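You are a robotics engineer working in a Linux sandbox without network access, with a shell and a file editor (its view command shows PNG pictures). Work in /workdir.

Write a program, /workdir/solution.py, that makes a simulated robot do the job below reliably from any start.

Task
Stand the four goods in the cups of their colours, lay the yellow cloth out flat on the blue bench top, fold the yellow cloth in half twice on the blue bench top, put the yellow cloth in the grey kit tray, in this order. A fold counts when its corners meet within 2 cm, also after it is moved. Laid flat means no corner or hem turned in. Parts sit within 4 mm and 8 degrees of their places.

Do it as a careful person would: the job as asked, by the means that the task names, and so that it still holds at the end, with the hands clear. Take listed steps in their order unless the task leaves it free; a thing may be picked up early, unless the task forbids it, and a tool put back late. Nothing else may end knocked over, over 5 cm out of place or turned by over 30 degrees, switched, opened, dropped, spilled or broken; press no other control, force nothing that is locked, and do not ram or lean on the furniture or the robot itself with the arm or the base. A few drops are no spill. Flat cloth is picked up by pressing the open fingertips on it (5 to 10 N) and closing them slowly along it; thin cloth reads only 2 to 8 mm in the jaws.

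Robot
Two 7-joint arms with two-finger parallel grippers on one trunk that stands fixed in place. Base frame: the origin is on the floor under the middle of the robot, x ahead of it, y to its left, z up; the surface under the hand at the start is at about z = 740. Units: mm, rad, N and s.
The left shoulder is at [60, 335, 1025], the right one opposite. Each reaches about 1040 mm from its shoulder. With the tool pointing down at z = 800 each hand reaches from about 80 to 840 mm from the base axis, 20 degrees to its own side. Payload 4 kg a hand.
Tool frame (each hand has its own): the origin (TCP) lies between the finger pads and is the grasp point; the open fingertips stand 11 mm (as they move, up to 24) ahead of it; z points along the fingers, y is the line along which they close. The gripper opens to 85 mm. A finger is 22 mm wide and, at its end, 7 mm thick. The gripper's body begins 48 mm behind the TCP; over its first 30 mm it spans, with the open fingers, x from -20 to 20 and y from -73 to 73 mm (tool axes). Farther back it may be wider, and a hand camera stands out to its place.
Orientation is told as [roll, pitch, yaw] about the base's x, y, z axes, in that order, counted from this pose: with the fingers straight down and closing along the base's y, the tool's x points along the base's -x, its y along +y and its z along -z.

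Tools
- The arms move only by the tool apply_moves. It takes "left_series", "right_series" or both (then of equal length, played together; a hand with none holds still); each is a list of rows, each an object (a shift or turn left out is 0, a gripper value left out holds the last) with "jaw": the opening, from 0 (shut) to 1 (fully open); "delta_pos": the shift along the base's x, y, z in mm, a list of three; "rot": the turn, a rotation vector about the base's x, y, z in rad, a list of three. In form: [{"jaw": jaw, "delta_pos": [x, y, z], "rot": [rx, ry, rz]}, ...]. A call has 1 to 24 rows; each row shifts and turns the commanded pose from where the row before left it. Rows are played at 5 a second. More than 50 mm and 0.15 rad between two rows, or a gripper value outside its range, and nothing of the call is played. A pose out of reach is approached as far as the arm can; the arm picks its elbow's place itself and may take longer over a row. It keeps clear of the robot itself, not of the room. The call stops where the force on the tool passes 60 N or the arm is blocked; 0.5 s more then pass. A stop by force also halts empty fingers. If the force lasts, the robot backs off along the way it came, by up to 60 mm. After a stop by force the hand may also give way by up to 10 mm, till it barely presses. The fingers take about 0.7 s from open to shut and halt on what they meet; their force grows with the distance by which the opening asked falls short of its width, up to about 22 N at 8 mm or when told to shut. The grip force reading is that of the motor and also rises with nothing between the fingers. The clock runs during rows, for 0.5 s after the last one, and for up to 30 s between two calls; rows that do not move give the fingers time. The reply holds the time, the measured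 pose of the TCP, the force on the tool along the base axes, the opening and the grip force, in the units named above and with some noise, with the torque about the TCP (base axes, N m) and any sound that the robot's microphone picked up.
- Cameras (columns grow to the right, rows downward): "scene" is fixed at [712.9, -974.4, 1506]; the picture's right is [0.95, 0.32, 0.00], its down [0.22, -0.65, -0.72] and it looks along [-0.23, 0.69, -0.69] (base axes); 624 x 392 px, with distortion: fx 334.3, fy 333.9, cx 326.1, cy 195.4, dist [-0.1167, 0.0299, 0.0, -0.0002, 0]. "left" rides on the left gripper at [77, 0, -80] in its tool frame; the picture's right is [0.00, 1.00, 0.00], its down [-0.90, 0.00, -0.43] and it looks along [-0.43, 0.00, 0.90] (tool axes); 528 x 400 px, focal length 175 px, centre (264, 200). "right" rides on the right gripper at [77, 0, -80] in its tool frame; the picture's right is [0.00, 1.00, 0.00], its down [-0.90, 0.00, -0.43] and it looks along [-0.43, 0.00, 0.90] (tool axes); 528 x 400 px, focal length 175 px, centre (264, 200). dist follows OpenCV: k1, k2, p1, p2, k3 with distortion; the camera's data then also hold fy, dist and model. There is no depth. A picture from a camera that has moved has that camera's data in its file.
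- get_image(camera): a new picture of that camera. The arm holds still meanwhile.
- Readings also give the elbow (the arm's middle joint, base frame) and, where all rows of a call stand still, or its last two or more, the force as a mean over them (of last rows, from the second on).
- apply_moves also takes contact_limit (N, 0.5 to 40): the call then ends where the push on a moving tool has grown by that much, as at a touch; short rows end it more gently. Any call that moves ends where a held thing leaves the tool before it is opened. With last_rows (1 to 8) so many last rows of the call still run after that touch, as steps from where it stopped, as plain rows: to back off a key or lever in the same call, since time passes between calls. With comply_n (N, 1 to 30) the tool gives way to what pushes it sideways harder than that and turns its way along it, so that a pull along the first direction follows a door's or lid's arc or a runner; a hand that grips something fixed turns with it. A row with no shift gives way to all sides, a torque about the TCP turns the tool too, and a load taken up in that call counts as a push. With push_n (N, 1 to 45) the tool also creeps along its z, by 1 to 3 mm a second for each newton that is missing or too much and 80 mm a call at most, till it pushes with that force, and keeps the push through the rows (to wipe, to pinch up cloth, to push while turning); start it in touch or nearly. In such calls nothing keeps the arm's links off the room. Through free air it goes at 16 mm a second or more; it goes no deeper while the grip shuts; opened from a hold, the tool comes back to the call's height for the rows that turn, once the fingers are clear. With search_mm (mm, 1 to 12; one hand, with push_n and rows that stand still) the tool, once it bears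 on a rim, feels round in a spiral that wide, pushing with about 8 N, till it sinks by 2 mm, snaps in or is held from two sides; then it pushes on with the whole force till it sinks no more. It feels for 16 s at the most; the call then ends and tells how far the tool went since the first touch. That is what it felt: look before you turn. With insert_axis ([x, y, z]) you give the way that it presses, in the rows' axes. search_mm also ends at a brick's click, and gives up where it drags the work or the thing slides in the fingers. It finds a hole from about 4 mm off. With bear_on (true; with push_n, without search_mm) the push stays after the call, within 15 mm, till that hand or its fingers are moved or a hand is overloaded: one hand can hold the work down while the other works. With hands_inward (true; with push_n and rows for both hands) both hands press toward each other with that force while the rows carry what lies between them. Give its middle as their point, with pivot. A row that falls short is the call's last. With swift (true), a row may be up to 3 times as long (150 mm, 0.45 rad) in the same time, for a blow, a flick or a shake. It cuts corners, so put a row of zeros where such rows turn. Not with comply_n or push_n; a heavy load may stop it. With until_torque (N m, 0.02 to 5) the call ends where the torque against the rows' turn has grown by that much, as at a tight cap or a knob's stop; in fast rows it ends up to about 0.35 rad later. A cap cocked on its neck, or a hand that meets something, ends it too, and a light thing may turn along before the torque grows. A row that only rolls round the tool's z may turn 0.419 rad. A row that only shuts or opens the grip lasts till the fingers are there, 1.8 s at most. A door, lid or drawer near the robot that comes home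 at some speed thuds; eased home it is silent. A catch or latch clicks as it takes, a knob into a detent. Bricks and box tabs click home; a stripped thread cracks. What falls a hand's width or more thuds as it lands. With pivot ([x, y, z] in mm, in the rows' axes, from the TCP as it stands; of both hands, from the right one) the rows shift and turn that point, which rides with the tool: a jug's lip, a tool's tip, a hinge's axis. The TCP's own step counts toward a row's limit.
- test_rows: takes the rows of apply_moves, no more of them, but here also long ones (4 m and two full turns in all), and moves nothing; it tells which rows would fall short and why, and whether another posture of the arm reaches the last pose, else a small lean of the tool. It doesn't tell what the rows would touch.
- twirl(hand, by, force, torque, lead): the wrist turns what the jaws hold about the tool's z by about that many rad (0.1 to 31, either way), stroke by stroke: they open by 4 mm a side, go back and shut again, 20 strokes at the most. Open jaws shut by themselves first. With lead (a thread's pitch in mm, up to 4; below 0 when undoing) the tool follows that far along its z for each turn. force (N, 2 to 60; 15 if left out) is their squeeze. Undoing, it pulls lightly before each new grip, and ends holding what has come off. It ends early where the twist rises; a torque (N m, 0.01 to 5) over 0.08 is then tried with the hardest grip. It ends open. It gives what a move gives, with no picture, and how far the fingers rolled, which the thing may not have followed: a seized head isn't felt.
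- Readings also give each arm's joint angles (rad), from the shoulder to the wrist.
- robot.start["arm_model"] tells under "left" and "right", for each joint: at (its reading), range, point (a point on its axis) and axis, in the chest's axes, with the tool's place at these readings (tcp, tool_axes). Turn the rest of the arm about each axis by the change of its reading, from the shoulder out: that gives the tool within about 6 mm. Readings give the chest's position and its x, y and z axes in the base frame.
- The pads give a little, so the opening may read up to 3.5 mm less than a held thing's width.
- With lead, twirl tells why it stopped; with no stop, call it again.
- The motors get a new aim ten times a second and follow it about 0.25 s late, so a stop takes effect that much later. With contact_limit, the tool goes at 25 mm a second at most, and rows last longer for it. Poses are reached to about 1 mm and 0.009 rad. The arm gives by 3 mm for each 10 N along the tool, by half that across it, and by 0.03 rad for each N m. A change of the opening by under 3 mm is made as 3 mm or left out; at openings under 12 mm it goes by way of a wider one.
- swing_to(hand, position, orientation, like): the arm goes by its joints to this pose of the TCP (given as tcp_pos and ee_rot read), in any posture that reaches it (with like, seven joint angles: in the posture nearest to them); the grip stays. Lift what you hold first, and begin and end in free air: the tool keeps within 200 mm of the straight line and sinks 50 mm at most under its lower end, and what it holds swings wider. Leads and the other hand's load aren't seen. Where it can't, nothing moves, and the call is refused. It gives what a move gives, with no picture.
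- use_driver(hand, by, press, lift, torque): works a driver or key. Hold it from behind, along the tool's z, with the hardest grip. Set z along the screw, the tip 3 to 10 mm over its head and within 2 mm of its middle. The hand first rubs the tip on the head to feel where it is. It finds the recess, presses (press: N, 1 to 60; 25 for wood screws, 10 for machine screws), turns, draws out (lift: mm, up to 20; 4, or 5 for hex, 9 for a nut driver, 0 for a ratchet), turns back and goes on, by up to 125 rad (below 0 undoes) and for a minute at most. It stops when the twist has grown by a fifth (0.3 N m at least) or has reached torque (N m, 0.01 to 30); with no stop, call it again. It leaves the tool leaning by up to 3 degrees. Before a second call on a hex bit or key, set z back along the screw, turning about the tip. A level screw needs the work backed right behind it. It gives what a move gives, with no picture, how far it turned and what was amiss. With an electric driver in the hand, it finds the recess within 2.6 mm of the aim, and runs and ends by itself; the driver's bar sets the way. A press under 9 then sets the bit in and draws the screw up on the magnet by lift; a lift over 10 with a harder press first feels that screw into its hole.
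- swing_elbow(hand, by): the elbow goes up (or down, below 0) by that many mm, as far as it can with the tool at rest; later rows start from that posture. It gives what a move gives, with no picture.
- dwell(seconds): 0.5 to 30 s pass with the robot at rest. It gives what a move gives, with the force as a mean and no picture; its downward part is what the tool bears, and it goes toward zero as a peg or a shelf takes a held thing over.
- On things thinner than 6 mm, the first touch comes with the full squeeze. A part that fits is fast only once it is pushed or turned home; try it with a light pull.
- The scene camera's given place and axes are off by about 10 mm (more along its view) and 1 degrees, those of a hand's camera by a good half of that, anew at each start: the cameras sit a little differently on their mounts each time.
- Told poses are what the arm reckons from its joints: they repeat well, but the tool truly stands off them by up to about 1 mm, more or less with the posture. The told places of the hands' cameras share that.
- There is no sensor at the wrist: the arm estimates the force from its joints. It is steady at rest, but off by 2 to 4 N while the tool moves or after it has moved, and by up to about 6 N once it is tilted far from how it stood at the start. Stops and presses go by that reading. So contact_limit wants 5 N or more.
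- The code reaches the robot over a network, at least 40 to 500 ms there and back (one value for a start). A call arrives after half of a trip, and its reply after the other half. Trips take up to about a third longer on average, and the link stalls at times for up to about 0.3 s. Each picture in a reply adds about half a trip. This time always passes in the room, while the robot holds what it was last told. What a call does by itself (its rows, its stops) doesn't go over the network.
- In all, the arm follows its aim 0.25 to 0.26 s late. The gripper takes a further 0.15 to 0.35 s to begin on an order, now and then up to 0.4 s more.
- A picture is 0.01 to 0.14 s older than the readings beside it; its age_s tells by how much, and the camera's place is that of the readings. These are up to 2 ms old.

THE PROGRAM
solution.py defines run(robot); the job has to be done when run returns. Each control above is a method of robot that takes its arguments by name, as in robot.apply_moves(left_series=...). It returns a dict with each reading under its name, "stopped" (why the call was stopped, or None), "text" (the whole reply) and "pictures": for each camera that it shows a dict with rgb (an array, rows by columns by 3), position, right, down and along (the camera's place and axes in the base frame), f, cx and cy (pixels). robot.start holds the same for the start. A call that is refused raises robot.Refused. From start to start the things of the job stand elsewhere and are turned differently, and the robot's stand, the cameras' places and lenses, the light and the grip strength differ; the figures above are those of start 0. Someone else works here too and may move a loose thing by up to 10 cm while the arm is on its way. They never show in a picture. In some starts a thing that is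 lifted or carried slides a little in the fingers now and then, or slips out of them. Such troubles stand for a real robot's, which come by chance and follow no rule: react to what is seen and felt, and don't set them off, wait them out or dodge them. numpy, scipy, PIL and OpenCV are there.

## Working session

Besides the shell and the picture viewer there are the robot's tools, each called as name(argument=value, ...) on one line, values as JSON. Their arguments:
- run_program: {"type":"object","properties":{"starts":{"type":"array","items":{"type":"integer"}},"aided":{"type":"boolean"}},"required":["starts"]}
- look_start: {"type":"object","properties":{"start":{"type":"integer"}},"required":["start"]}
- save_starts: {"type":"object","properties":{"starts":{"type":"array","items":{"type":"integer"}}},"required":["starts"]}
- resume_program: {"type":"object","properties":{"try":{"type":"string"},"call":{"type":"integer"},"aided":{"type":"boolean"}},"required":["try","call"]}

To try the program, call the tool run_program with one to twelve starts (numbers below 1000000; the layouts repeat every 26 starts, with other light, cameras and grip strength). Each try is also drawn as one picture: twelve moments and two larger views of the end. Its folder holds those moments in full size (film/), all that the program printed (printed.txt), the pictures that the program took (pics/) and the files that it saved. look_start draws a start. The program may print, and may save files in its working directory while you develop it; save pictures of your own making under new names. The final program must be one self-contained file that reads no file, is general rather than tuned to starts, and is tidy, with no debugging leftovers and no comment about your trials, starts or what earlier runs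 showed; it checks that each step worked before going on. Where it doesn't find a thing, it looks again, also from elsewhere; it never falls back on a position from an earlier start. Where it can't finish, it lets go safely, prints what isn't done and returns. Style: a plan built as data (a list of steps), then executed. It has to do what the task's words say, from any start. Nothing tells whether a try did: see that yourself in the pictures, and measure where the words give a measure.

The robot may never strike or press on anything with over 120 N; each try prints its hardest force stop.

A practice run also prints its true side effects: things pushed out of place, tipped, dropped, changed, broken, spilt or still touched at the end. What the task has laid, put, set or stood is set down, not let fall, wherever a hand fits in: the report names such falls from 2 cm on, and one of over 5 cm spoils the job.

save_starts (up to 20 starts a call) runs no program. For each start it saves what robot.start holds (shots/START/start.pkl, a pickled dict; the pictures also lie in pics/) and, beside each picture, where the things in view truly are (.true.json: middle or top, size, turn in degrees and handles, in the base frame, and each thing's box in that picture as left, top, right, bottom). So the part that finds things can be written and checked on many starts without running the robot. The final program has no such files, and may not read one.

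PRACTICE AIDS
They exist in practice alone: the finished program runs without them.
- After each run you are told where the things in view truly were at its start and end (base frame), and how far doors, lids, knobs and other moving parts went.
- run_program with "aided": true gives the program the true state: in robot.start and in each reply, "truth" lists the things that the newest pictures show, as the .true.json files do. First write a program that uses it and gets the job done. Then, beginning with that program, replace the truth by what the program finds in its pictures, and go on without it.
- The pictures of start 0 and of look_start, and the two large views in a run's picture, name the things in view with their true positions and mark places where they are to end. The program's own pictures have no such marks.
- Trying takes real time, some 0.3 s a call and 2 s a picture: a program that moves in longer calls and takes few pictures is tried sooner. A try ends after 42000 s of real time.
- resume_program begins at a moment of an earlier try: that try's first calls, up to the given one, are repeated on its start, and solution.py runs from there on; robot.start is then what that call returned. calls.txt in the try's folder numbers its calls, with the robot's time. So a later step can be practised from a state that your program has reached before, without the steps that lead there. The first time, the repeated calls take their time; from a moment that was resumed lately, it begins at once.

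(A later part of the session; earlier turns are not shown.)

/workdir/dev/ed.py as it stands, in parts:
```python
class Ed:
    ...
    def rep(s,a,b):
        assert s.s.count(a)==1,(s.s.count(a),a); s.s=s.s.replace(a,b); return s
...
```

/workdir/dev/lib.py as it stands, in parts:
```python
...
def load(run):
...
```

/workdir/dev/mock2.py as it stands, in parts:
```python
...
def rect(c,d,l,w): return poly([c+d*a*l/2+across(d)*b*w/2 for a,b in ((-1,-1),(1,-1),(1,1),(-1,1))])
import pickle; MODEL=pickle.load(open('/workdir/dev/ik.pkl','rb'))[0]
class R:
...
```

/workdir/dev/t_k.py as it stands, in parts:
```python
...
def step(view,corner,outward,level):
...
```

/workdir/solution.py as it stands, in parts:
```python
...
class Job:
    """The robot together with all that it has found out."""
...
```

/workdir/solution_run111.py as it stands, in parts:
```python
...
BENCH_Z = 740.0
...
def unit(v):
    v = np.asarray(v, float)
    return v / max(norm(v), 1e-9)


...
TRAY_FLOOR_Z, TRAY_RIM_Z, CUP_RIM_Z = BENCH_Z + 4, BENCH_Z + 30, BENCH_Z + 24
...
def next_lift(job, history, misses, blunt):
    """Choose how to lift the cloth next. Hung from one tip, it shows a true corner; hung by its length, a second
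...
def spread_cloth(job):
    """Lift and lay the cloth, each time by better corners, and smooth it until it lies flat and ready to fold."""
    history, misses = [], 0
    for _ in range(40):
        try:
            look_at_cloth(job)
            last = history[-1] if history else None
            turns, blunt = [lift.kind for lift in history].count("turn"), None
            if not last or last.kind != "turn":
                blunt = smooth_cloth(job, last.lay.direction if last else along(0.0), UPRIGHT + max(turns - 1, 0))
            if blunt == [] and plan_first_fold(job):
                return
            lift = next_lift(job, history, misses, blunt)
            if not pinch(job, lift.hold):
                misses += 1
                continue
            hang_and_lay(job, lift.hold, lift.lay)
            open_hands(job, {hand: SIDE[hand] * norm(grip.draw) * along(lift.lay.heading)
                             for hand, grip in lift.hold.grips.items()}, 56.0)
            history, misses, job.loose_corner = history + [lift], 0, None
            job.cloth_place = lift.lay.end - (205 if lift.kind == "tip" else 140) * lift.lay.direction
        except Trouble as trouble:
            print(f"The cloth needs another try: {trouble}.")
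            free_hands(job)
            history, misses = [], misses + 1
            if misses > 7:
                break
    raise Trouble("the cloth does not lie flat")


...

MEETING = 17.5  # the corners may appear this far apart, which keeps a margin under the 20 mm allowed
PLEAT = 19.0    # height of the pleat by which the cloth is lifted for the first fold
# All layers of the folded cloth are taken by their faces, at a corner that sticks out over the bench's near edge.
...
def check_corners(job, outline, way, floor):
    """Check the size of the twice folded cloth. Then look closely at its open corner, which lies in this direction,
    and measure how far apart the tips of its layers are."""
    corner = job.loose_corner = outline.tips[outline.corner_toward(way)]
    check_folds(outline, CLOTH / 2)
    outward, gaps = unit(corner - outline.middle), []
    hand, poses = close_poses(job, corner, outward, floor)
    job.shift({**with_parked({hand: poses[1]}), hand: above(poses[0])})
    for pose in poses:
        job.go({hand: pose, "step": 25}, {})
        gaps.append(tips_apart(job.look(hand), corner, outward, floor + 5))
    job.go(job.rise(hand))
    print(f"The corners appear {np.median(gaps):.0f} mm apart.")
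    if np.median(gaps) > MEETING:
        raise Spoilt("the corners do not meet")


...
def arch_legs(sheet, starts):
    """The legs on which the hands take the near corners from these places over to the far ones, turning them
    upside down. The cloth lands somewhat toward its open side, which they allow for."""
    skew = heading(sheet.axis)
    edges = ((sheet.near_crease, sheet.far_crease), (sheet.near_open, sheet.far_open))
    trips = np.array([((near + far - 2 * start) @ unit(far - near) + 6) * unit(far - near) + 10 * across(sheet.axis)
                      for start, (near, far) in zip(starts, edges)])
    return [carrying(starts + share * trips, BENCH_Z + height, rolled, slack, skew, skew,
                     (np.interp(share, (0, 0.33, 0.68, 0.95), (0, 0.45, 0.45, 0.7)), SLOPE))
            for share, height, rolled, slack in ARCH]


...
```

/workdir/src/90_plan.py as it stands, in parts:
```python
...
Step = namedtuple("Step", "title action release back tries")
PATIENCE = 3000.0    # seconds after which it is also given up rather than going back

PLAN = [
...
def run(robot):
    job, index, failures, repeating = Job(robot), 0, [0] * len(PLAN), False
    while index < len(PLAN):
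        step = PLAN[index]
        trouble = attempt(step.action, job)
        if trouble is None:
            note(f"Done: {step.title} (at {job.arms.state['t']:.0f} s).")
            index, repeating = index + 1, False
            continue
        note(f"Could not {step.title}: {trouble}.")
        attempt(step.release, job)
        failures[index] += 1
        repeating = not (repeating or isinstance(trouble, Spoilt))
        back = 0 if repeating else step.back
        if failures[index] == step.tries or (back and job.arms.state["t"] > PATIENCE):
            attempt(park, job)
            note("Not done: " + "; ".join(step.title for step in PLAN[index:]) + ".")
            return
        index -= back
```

```bash
cd /workdir; python3 - <<'E'
import pickle,itertools
S=pickle.load(open('dev/cycles.pkl','rb')); L=[]
for s in S:
    L.append('%-8s %s b %s t %s'%(s['name'],' '.join('%2.0f'%c[0] if c else ' ?' for c in s['corners']),*('%2.0f/%2.0f'%s[t][:2] if t in s else '  -  ' for t in ('bench','tray'))))
n=(len(L)+1)//2
for a,b in itertools.zip_longest(L[:n],L[n:],fillvalue=''): print(a,'||',b)
E
grep -n "def upper_tip" -A48 src/70_cloth_seen.py | cut -d- -f2-
```

```text
193#372   1  0  4  3 b 15/14 t   -   || 210#802   3  0  3  3 b 24/34 t   -  
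193#672   1  4  4  1 b 17/11 t 14/14 || 210#977   3  4  3  0 b  2/14 t 22/38
194#304   1  2  3  2 b  6/13 t 15/17 || 211#401   2  6  3  0 b  5/12 t 14/16
195#431   6  1  4  3 b 20/24 t   -   || 212#351   4  2 -0  3 b 18/27 t   -  
195#838   1 -0  2  6 b  3/11 t 14/12 || 212#517   0  4  1  2 b 12/ 9 t   -  
196#276   6  1  1  2 b 15/15 t 10/15 || 212#805   1  4  3  1 b  4/16 t 23/31
197#243   0  2  0  3 b 18/16 t   -   || 212#1312  1  2  2  4 b 10/13 t 15/14
197#489   4  2  3  4 b 28/39 t 13/13 || 213#380   1  2  0  1 b  5/ 8 t 15/19
198#226   2  2  2  3 b  0/ 9 t 15/16 || 218#456   6  1  5  2 b 26/32 t   -  
199#283   1  1  3  1 b 13/12 t 19/14 || 218#687   0  1  5  5 b 18/21 t   -  
199#503   2  1  2  0 b 12/12 t 16/14 || 218#890   4  1  1  5 b 25/39 t   -  
200#243   2  2  ?  2 b  5/14 t 13/15 || 218#1118  1  4  4  2 b  2/ 9 t   -  
201#479   1  2  3  3 b  5/11 t 24/22 || 218#1263  1  3  1  5 b 15/22 t   -  
201#802   3  3  1  4 b 13/12 t 14/13 || 218#1415 -1  5  4  3 b  9/24 t 27/30
202#336   4  3  1  5 b 12/21 t 18/13 || 218#1721  2  5  3 -0 b 16/ 8 t   -  
202#1066  2  6  4 -0 b  5/12 t 34/32 || 214#234   3  1  1  3 b  7/10 t  6/13
202#1289  1 -2  1  4 b   -   t   -   || 215#956   2  1  4  2 b  7/13 t 18/23
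202#1650  5  1  6  1 b 29/10 t 20/ 5 || 216#865  11  2  2  2 b 10/11 t  8/13
203#374   4  4  0  1 b  8/17 t 17/22 || 217#398   3  1  3  5 b 19/12 t 10/12
204#424  -0  2  2  1 b  8/12 t 12/11 || 219#453   1  2  4  2 b  1/12 t   -  
205#228   1  4  1  2 b  7/10 t  7/20 || 219#770   2  1  6  3 b 24/33 t   -  
206#515   2  4  2  3 b  1/12 t   -   || 219#1651  2  3 -1  2 b 18/10 t   -  
206#751   4  3  2  2 b 21/17 t   -   || 220#266   1  2  5  3 b 14/13 t 15/19
206#992   2 -0  2  2 b 12/11 t   -   || 221#274   2  2  4  2 b 12/19 t 18/13
206#1348 -1  4  4  2 b 17/10 t   -   || 221#604  -1  2  5  2 b 12/11 t   -  
206#1688  3  0  0  3 b  6/13 t   -   || 221#1124  0  1  5  2 b   -   t   -  
206#1896  2  0  0  3 b 14/ 7 t 22/10 || 221#1330  3  1  2  4 b 21/23 t   -  
207#210   2  3  2  4 b 11/13 t 15/11 || 222#299   1  2  1  4 b 13/11 t 20/14
208#236   2  1  5  2 b 19/31 t   -   || 222#538   1  3  4  3 b  7/13 t 16/22
208#393   1  2  6  3 b 13/12 t 14/12 || 223#311   0  3  4  2 b  4/12 t  9/13
209#268  -0  3  2  2 b  6/13 t   -   || 224#254  -1  2  ?  1 b 16/13 t   -  
209#462   2  2  2 -0 b  7/13 t   -   || 224#560   3  0  ?  2 b 12/16 t 22/20
209#597   3  2  1  4 b  7/10 t  8/12 || 224#891   0  1  ?  3 b 13/10 t   -  
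210#364   3  3  2  1 b  8/12 t 18/21 || 224#1104  1 -0  4  5 b 10/10 t 17/11
210#607   3 -1  7  3 b  0/54 t   -   || 
177:def upper_tip(view, corner, outward, level):
    """The tip of the top layer, or None. That layer is the patch that runs from the cloth's middle toward the corner
    without an edge across it. If it ends bluntly, its tip is curled back."""
    shade = cv2.GaussianBlur(brightness(view), (0, 0), 0.9)
    slopes = [(1250 * cv2.Sobel(shade, cv2.CV_32F, *order)).astype(np.int16) for order in ((1, 0), (0, 1))]
    smooth = cv2.erode(view.mask("yellow") & (cv2.Canny(*slopes, 240, 400, L2gradient=True) == 0), disc(4))
    places = view.on_level(np.indices(view.size).T, level)
    smooth[np.linalg.norm(places - corner, axis=2) > 60] = 0
    inner = (smooth > 0) & (np.abs(cross(outward, places - corner)) < 12) & ((corner - places) @ outward > 35)
    if not inner.any():
        return None
    labels = cv2.connectedComponents(smooth)[1]
    patch = places[labels == np.bincount(labels[inner]).argmax()]
    end = patch[np.argmax(patch @ outward)]
    width = np.ptp(cross(outward, patch[(end - patch) @ outward < 7]))
    return end + (3 - max(width / 2 - 12, 0)) * outward


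def tips_apart(view, corner, outward, level):
    """How far apart the layers' tips at a corner appear, across the line of sight."""
    upper = upper_tip(view, corner, outward, level)
    if upper is None:
        return np.inf
    rays = at([upper] + outer_tips(view, corner, outward, level), level) - view.eye
    rays *= norm(rays.mean(0)) / np.linalg.norm(rays, axis=1, keepdims=True)
    return float(np.linalg.norm(rays[:, None] - rays, axis=2).max())
```

```bash
cd /workdir; for d in runs/111_start*; do echo -n "${d: -3}: "; grep -E "^(The corners appear|Could not (see|put)|Done: (see|put))" $d/printed.txt | sed -e 's/The corners appear \(.*\) mm apart./\1/; s/Could not see.*/B!;/; s/Could not put.*/T!;/; s/Done: see.*/b/; s/Done: put.*/t/' | tr '\n' ' '; echo; done; sed -n 1,30p solution.py | cut -c1-130; grep -n "class Job" -A22 solution.py | cut -c1-140; cp solution_run111.py /tmp/keep.py; cat > /tmp/clock.py <<'E'
import time
def run(robot):
    a=time.monotonic(); t0=robot.start['t']
    r=robot.dwell(seconds=3)
    print('wall',round(time.monotonic()-a,2),'robot',round(r['t']-t0,2))
E
cp /tmp/clock.py solution.py
```

```text
214: 8 b 7 t 
215: 7 b 17 t 
216: 10 b 8 t 
217: 16 b 8 t 
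219: 1 b T!; 27 B!; 20 B!; 
220: 13 b 15 t 
221: 14 b 18 T!; 14 b T!; 24 B!; 
222: 12 b 20 T!; 6 b 16 t 
223: 4 b 9 t 
224: 14 b T!; 10 b 20 T!; 12 B!; 8 b 15 t 
"""Stand four goods in their cups, spread a cloth, fold it twice and lay it in the tray.

Everything is found with the two hand cameras, which are first calibrated on the bench's edges and the tray's cups.
The right hand moves the goods. The cloth is opened by hanging it from its corners and laying it down, smoothed with
the fingertips, folded with both hands and carried to the tray. Its corners are measured on the bench and in the tray;
if they do not meet, it is spread and folded anew.

Lengths are in mm and angles in rad, in the robot's base frame unless said otherwise.
The job is the list PLAN at the end of this file; run() works through it.
"""
import contextlib
import itertools
from collections import namedtuple
from functools import cached_property

import cv2
import numpy as np
from scipy.ndimage import gaussian_filter1d, map_coordinates, minimum_filter1d
from scipy.optimize import least_squares
from scipy.spatial.transform import Rotation

HANDS = ("left", "right")
SIDE = {"left": 1.0, "right": -1.0}
UP = np.array([0.0, 0.0, 1.0])
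BENCH_Z = 740.0


class Trouble(Exception):
    """A step cannot go on as planned."""

838:class Job:
839-    """The robot together with all that it has found out."""
840-
841-    def __init__(self, robot):
842-        self.robot, self.arms = robot, Arms(robot)
843-        self.cameras, self.views = {}, []
844-        for hand in HANDS:
845-            picture = robot.start["pictures"][hand]
846-            self.cameras[hand] = Camera(picture, self.arms.pos(hand))
847-            self.cameras[hand].balance(picture)
848-            self.views.append(View(hand, self.cameras[hand], picture, self.arms.pos(hand)))
849-        self.bench = self.tray = None
850-        self.goods, self.load = {}, None
851-        self.seated, self.lost, self.upset = set(), set(), set()    # colours of goods
852-        self.heap = np.zeros((0, 3))
853-        self.cloth = self.crease = None      # the cloth's outline, and the side of it that is its last fold
854-        self.loose_corner = None             # where its four corners lie on each other
855-        self.cloth_place = np.array([500.0, 200.0])
856-        self.overhang = False                # whether held cloth may hang beyond the bench's edge
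857-        self.missed_folds = 0
858-
859-    def look(self, hand):
860-        picture = self.robot.get_image(camera=hand)["pictures"][hand]
```

resume_program(try="111_start214", call=1)

```text
start 214: the program ran to its end; ended at 5 s after 1 calls; force stops 0; side effects: none; picture: runs/113_start214/film.png
truly, at the start (base frame, mm): teal spray bottle middle [492.0, -139.0, 794.0], turned -84.0 degrees; orange keyboard brush middle [713.0, -96.0, 779.0], turned 71.0 degrees; red air blower middle [514.0, -10.0, 796.0], turned 30.0 degrees; purple swab tube middle [562.0, -79.0, 786.0], turned -69.0 degrees; yellow cloth middle [478.0, 134.0, 766.0], its own corners [[439.0, 101.0, 741.0], [524.0, 48.0, 743.0], [441.0, 47.0, 766.0], [475.0, 258.0, 741.0]], 19% lying open; blue bench top top [555.0, -5.0, 740.0], turned -90.0 degrees; grey kit tray top [429.0, -295.0, 744.0], turned -90.0 degrees; grey kit tray middle [465.0, -295.0, 755.0], turned -90.0 degrees
truly, at the end (base frame, mm): teal spray bottle middle [492.0, -139.0, 794.0], turned -84.0 degrees; orange keyboard brush middle [713.0, -96.0, 779.0], turned 71.0 degrees; red air blower middle [514.0, -10.0, 796.0], turned 30.0 degrees; purple swab tube middle [562.0, -79.0, 786.0], turned -69.0 degrees; yellow cloth middle [478.0, 134.0, 766.0], its own corners [[439.0, 101.0, 741.0], [524.0, 48.0, 743.0], [441.0, 47.0, 766.0], [475.0, 258.0, 741.0]], 19% lying open; blue bench top top [555.0, -5.0, 740.0], turned -90.0 degrees; grey kit tray top [429.0, -295.0, 744.0], turned -90.0 degrees; grey kit tray middle [465.0, -295.0, 755.0], turned -90.0 degrees
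wall 1.77 robot 3.7
```

```bash
cd /workdir; cp solution_run111.py solution.py; for r in 109 110 111; do for d in runs/${r}_start*; do echo -n "${d: -3} $(stat -c %y $d/solution.py | cut -c12-16) $(stat -c %y $d/pics/$(ls $d/pics | sed -n 9p) | cut -c12-16) $(stat -c %y $d/film.png | cut -c12-16) $(tail -1 $d/calls.txt | cut -c1-22) | "; done; echo; echo; done; grep -n "^import\|^BENCH_Z\|missed_folds = 0" src/*.py
```

```text
193 14:16 00:00 00:00 726 1703.3 s apply_mov | 194 14:16 00:00 00:00 382 800.5 s apply_move | 195 14:17 00:00 00:00 901 1805.5 s apply_mov | 196 14:17 00:00 00:00 365 656.4 s apply_move | 197 14:16 00:00 00:00 558 1180.5 s apply_mov | 198 14:17 00:00 00:00 328 610.8 s apply_move | 199 14:16 00:00 00:00 574 1166.8 s apply_mov | 200 14:17 00:00 00:00 346 659.1 s apply_move | 201 14:17 00:00 00:00 861 2027.5 s apply_mov | 202 14:16 00:00 00:00 1721 4080.7 s apply_mo | 203 14:17 00:00 00:00 440 895.4 s apply_move | 204 14:16 00:00 00:00 492 1144.0 s apply_mov | 

205 20:07 00:00 00:00 321 623.2 s apply_move | 206 20:07 00:00 00:00 1944 4602.3 s apply_mo | 207 20:07 00:00 00:00 317 568.7 s apply_move | 208 20:07 00:00 00:00 461 1089.0 s apply_mov | 209 20:07 00:00 00:00 652 1496.4 s apply_mov | 210 20:07 00:00 00:00 1037 2038.8 s apply_mo | 211 20:07 00:00 00:00 468 989.3 s apply_move | 212 20:07 00:00 00:00 1362 2899.2 s apply_mo | 213 20:07 00:00 00:00 464 880.2 s apply_move | 218 20:07 00:00 00:00 1716 3932.4 s apply_mo | 

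214 23:36 00:00 00:00 317 640.3 s apply_move | 215 23:36 00:00 00:00 1012 2001.3 s apply_mo | 216 23:36 00:00 00:00 917 2200.4 s apply_mov | 217 23:36 00:00 00:00 477 794.3 s apply_move | 219 23:36 00:00 00:00 1633 3681.4 s apply_mo | 220 23:36 00:00 00:00 356 634.8 s apply_move | 221 23:36 00:00 00:00 1318 3174.7 s apply_mo | 222 23:36 00:00 00:00 601 1334.6 s apply_mov | 223 23:36 00:00 00:00 390 718.9 s apply_move | 224 23:36 00:00 00:00 1163 2549.2 s apply_mo | 

src/10_head.py:11:import contextlib
src/10_head.py:12:import itertools
src/10_head.py:16:import cv2
src/10_head.py:17:import numpy as np
src/10_head.py:25:BENCH_Z = 740.0
src/50_job.py:61:        self.missed_folds = 0
```

```bash
cd /workdir; grep -h -A1 "trips = np.array" solution_run109.py solution_run110.py | cut -c1-150; cat dev/t_r2.py | cut -c1-220; cat dev/t_e.py | cut -c1-240
```

```text
    trips = np.array([((near + far - 2 * start) @ unit(far - near) + 4) * unit(far - near) + 11 * across(sheet.axis)
                      for start, (near, far) in zip(starts, edges)])
--
    trips = np.array([((near + far - 2 * start) @ unit(far - near) + 4) * unit(far - near) + 11 * across(sheet.axis)
                      for start, (near, far) in zip(starts, edges)])
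import sys,glob,pickle,re,numpy as np
A=np.array([[np.cos(-.38),np.sin(-.38)],[-np.sin(-.38),np.cos(-.38)]]); rows=[]
f=lambda x:'%3.0f,%3.0f'%tuple(x[:2])
print('    near-start(taken)  farmove  end-far | planned | near-end(down)  down-off | out-off | folded-off  z')
for d in sorted(glob.glob('/workdir/runs/108_*')):
    L=pickle.load(open(d+'/log.pkl','rb'))
    def tr(i):
        for e in L[i::-1]:
            for t in e[1].get('truth') or []:
                if 'own_corners' in t: return np.array(t['own_corners'])
    st={}
    for line in open(d+'/dbg.txt'):
        m=re.match(r'## (?:res )?(folded|under|fed|taken|pinched|down|out|up) call (\d+)',line)
        if not m: continue
        c=tr(min(int(m[2]),len(L)-1)); D=np.linalg.norm(c[:,None]-c,axis=2).max(); t=re.search(r'tip \[(.*?)\]',line); tip=np.array(t[1].split(),float) if t else None
        if m[1]=='under': st={}; near=c[:,0]<np.median(c[:,0]) if D>150 else None
        st[m[1]]=(c,tip)
        if m[1]=='folded' and D<150 and 'down' in st and near is not None:
            P=lambda k,w:(st[k][0][near].mean(0) if w=='n' else st[k][0][~near].mean(0) if w=='f' else st[k][1])[:2]@A.T
            g=P('pinched','n')-P('pinched','t'); e=P('down','t')-P('pinched','f')
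            r=[g,P('down','f')-P('pinched','f'),e,e+g*[-1,1],P('down','n')-P('down','t'),P('down','n')-P('down','f'),P('up','n')-P('up','f'),P('folded','n')-P('folded','f')]
            rows.append(r); print(d[-3:],' | '.join(map(f,r)),'zdown %.0f z %.0f'%(st['down'][0][near,2].mean()-740,c[near,2].mean()-740),'L %.0f'%np.linalg.norm(P('pinched','n')-P('pinched','f')),'x %.0f'%st['pinched'][
for g in (np.mean,np.std): print('   ',' | '.join(map(f,g(rows,0))))
# per-layer corner offsets (out from crease 1, out from crease 2, up); layers in their true order on the bench, bottom first: t_e.py NNN..
import sys,glob,pickle,re,numpy as np
rows={}; KS=('fold2','near','down','stowed')
def flush(d,st,order):
    if 'fold2' not in st: return
    out=[]
    for k in KS:
        if k not in st: continue
        c=np.array(st[k]['own_corners'])[order]; tray=k in('down','stowed')
        if tray and 'stowed' not in st: continue
        ref=st['stowed'] if tray else st[k]
        u=np.array(ref['own_corners']).mean(0)[:2]-ref['centre'][:2]; a=np.arctan2(u[1],u[0]); s=(np.pi/4,-np.pi/4) if tray else (-np.pi/4,np.pi/4)
        A=np.array([[np.cos(a+x),np.sin(a+x)] for x in s])
        r=np.c_[(c[:,:2]-c[:,:2].mean(0))@A.T,c[:,2]-(744 if tray else 740)]; rows.setdefault(k,[]).append(r)
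        out.append('%2d:'%np.linalg.norm(c[:,None]-c,axis=2).max()+' '.join('%3d,%3d,%2d'%tuple(np.round(x)) for x in r))
    print(d[-3:],' |'.join(out))
for n in sys.argv[1:]:
 for d in sorted(glob.glob('/workdir/runs/%s_*'%n)):
    L=pickle.load(open(d+'/log.pkl','rb'))
    def tr(i):
        for e in L[i::-1]:
            for t in e[1].get('truth') or []:
                if 'own_corners' in t: return t
    st={}; order=None
    for line in open(d+'/dbg.txt'):
        m=re.match(r'## hold (\d+) (\{.*?\}).* fold ',line)
        if m:
            flush(d,st,order); st={}; g=eval(m[2]); l,r=np.array(g['left'][:2]),np.array(g['right'][:2]); c=np.array(tr(int(m[1]))['own_corners'])[:,:2]
            e=l-r; upper=e[0]*(c-r)[:,1]-e[1]*(c-r)[:,0]>0
        m=re.match(r'## (?:res )?(folded|near|stowed|under|down)(?: bench)? call (\d+)',line)
        if not m: continue
        t=tr(min(int(m[2]),len(L)-1)); c=np.array(t['own_corners']); D=np.linalg.norm(c[:,None]-c,axis=2).max()
        if m[1]=='under' and D>150: near=c[:,0]<np.median(c[:,0]); order=np.argsort(np.where(near,3-upper,upper))
        if D<150: st['fold2' if m[1]=='folded' else m[1]]=t
    flush(d,st,order)
pickle.dump(rows,open("/tmp/rows.pkl","wb"))
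for f in (np.median,np.std): print('   ',' |'.join('   '+' '.join('%3d,%3d,%2d'%tuple(np.round(x)) for x in f(rows[k],0)) for k in KS if k in rows))
```

```bash
cd /workdir; grep -h -A0 "trips = np.array" runs/108_*/solution.py | sort -u | cut -c1-150; timeout 200 python3 dev/t_e.py 108 | awk -F'|' '{print substr($1,1,3) "|" $2 "|" $4}'
```

```text
    trips = np.array([((near + far - 2 * start) @ unit(far - near) + VAR["trip"]) * unit(far - near) + VAR["bias"] * across(sheet.axis)
--
178|13: -1, -4, 4   2,  2, 6   3, -5,11  -5,  6, 7 |12: -2, -7, 7   0,  4, 8   0,  0, 3   2,  4, 1
182|15:  0, -3, 1   3, -4, 4  -2, 11, 1  -1, -4, 7 |23: -4, -5,13  -1, -2, 5  -4, 12, 4   9, -6, 2
182| 9: -3, -3, 1  -1, -2, 2   5,  1, 3   0,  5, 1 |12: -6, -1, 9  -4,  0, 8   5,  2,11   6, -1, 8
183|21: -8, -5, 1  -4,-10, 2   5, 10, 1   8,  4,10 |26: -9, -3,10  -7, -4, 6   0, 13, 1  16, -6, 2
184|20: -7,  3, 3  -6, -3, 4   3,  5, 1  10, -6, 9 |34:-12,  3, 7 -11,  4, 5   3,  5, 9  19,-12, 2
184|24:  3, 10, 1 -10,  3, 8   4,-14, 4   3,  2,21|
185|11: -3, -3, 1   1, -4, 5   3,  2, 7  -1,  5, 8 |16: -1, -3,15  -1, -4, 6   3,  4, 1  -1,  4, 1
185|14: -2, -6, 1  -2,  0, 1   4, -2, 7   0,  8, 6|
186|11: -6,  4, 1  -1, -6, 3   3,  1, 1   3,  2, 5 |17: -6,  0,13  -2, -3, 7   1,  4, 5   7, -1, 1
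186|12: -3, -3, 1   3, -6, 1   1,  6, 1   0,  3, 8 |18: -2, -6,12  -1, -4,11  -4, 12, 9   7, -1, 2
187|11: -5, -2, 1  -1, -5, 3   2,  5, 6   3,  2, 7 |20: -8,  1, 9  -7, -2, 5   3,  4, 3  12, -2, 1
187|12: -6, -1, 1   1, -6, 2   5,  3, 1   1,  3, 8|
188|10: -5,  1, 3   1, -4, 2   3,  0, 2   1,  3, 9 |16: -5,  1, 8  -4, -3, 8   1,  7, 7   8, -5, 1
188|11: -2,  1, 1  -1,  0, 8   3, -1,10   0, -1,12|
189|12: -6, -1, 1  -1,  0, 2   6, -2, 1   2,  2, 2 |16: -9, -3, 9  -4,  4, 6   6, -2, 4   6,  0, 3
189|19: -4, -7, 1   4, -9, 7   4,  8, 4  -4,  8,10 |21: -7, -7,11  -1, -7, 6  -2, 13, 3   9,  2, 4
190|18: -1, -2, 1   0, -1, 2   2, -1,10  -2,  4,18 |16: -3, -8,14  -1,  1,11   2,  5, 6   2,  2, 1
191|23:  3,  3, 1   2, -3, 3   4,  2, 2 -10, -3,20|
192|15: -1, -3, 1   2, -7, 2  -4,  4, 1   3,  6,10 |14: -2, -4,11   0, -5, 7  -3,  6, 5   4,  4, 1
   |    -3, -2, 1   0, -4, 3   3,  2, 2   0,  3, 8 |    -5, -3,10  -2, -3, 6   1,  5, 4   7, -1, 2
   |     3,  4, 1   3,  3, 2   2,  5, 3   4,  4, 5 |     3,  3, 2   3,  4, 2   3,  5, 3   5,  4, 2
```

```bash
cd /workdir; python3 - <<'E'
import sys; sys.path.insert(0,'/workdir/dev')
from ed import Ed
with Ed('src/10_head.py') as e:
    e.rep("import itertools\n","import itertools\nimport time\n")
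    e.rep("BENCH_Z = 740.0\n","BENCH_Z = 740.0\nPATIENCE = 12000.0    # seconds of real time after which nothing is tried anew\n")
with Ed('src/50_job.py') as e:
    e.rep("        self.missed_folds = 0\n","""        self.missed_folds = 0
        self.deadline = time.monotonic() + PATIENCE

    @property
    def overdue(self):
        return time.monotonic() > self.deadline
""")
with Ed('src/74_spread.py') as e:
    e.rep("""                return
            lift = next_lift(job, history, misses, blunt)
""","""                return
            if job.overdue:
                break
            lift = next_lift(job, history, misses, blunt)
""")
with Ed('src/90_plan.py') as e:
    e.rep("PATIENCE = 3000.0    # seconds after which it is also given up rather than going back\n","")
    e.rep(' or (back and job.arms.state["t"] > PATIENCE):',' or job.overdue:')
    e.rep("""        repeating = not (repeating or isinstance(trouble, Spoilt))
        back = 0 if repeating else step.back
""","")
    e.rep("        index -= back\n","""        repeating = not (repeating or isinstance(trouble, Spoilt))
        if not repeating:
            index -= step.back
""")
with Ed('src/76_fold.py') as e:
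    e.rep("MEETING = 17.5  # the corners may appear this far apart, which keeps a margin under the 20 mm allowed\n",
          "# The corners may appear this far apart on the bench and in the tray, which keeps a margin under the 20 mm allowed.\nMEETING = {BENCH_Z: 15.5, TRAY_FLOOR_Z: 17.5}\n")
    e.rep("> MEETING:","> MEETING[floor]:")
    e.rep("+ 6) * unit(far - near) + 10 * across","+ 4) * unit(far - near) + 14 * across")
E
dev/build.sh exp/dbg.py exp/near.py >/dev/null 2>&1; timeout 40 python3 -u dev/mock2.py 2>&1 | tail -8 | cut -c1-200; python3 dev/final.py; python3 -c "import solution; print('ok')"; diff solution.py solution_run111.py | cut -c1-150; python3 -m pyflakes solution.py 2>&1 | head -3
```

```text
216 544  pinched {'lq2': 15, 'lj4': 12}  y0 233 lean 0.24  down {'rj5': 9}  r-0.1/68 r-0.1/68 r-0.1/68  under {'rj4': 14}   pinched {'lj4': 14}  y0 175 lean 0.24 stow (16,(0.7,0.3)) -23 r2.5/88 r2.5/8
216 544  pinched {'lj4': 13}  y0 203 lean 0.24  down {'rj5': 14}  r-0.1/68 r-0.1/68 r-0.1/68  under {'rj4': 14}   pinched {'lq2': 15, 'lj4': 14}  y0 175 lean 0.24 stow (8,(0.55,0.9)) -10  over {'rj4':
266 494 y0 173 lean 0.16 r-0.1/68 r-0.1/68 r-0.1/68  under {'rj4': 12}  y0 125 lean 0.16 stow (16,(0.55,0.9)) 8  stowed {'lj7': 11}  r2.4/68 r2.4/72 r2.4/76
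266 544 y0 173 lean 0.16 r-0.1/68 r-0.1/68 r-0.1/68 y0 165 lean 0.16 stow (8,(0.55,0.9)) 3 r2.4/68 r2.4/72 r2.4/76
316 494 y0 113 lean 0.08 l0.9/68 l0.9/68 l0.9/68 y0 115 lean 0.08 stow (16,(0.55,0.9)) 0  up {'lj7': 15}   stowed {'lj7': 11}  r2.4/68 r2.4/72 r2.4/76
316 544 y0 113 lean 0.08 l0.9/68 l0.9/68 l0.9/68
2934 lines; 0 over 120; 0 over 125; 0 over 130;
ok
13d12
< import time
27d25
< PATIENCE = 12000.0    # seconds of real time after which nothing is tried anew
860,864d857
<         self.deadline = time.monotonic() + PATIENCE
< 
<     @property
<     def overdue(self):
<         return time.monotonic() > self.deadline
2425,2426d2417
<             if job.overdue:
<                 break
2447,2448c2438
< # The corners may appear this far apart on the bench and in the tray, which keeps a margin under the 20 mm allowed.
< MEETING = {BENCH_Z: 15.5, TRAY_FLOOR_Z: 17.5}
---
> MEETING = 17.5  # the corners may appear this far apart, which keeps a margin under the 20 mm allowed
2562c2552
<     if np.median(gaps) > MEETING[floor]:
---
>     if np.median(gaps) > MEETING:
2771c2761
<     trips = np.array([((near + far - 2 * start) @ unit(far - near) + 4) * unit(far - near) + 14 * across(sheet.axis)
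---
>     trips = np.array([((near + far - 2 * start) @ unit(far - near) + 6) * unit(far - near) + 10 * across(sheet.axis)
2890a2881
> PATIENCE = 3000.0    # seconds after which it is also given up rather than going back
2927c2918,2920
<         if failures[index] == step.tries or job.overdue:
---
>         repeating = not (repeating or isinstance(trouble, Spoilt))
>         back = 0 if repeating else step.back
>         if failures[index] == step.tries or (back and job.arms.state["t"] > PATIENCE):
2931,2933c2924
<         repeating = not (repeating or isinstance(trouble, Spoilt))
<         if not repeating:
<             index -= step.back
---
>         index -= back
python3.13: No module named pyflakes
```

```bash
cd /workdir; grep -nw "time" solution.py | cut -c1-120; grep -n "^TRAY_FLOOR_Z\|check_corners(" solution.py | cut -c1-120; cp solution.py solution_run114.py; rm -rf src_ctx31; cp -r src src_ctx31; python3 - <<'E'
import pickle,glob,solution
s=pickle.load(open(sorted(glob.glob('shots/*/start.pkl'))[0],'rb'))
class R: start=s; Refused=RuntimeError
j=solution.Job(R()); print(j.overdue, solution.MEETING)
E
```

```text
13:import time
27:PATIENCE = 12000.0    # seconds of real time after which nothing is tried anew
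860:        self.deadline = time.monotonic() + PATIENCE
864:        return time.monotonic() > self.deadline
2414:    """Lift and lay the cloth, each time by better corners, and smooth it until it lies flat and ready to fold."""
441:TRAY_FLOOR_Z, TRAY_RIM_Z, CUP_RIM_Z = BENCH_Z + 4, BENCH_Z + 30, BENCH_Z + 24
2549:def check_corners(job, outline, way, floor):
2807:    check_corners(job, job.cloth, across(job.crease) - job.crease, BENCH_Z)
2870:    check_corners(job, outline, turned([1, -1], stow_bearing(job)), TRAY_FLOOR_Z)
False {740.0: 15.5, 744.0: 17.5}
```

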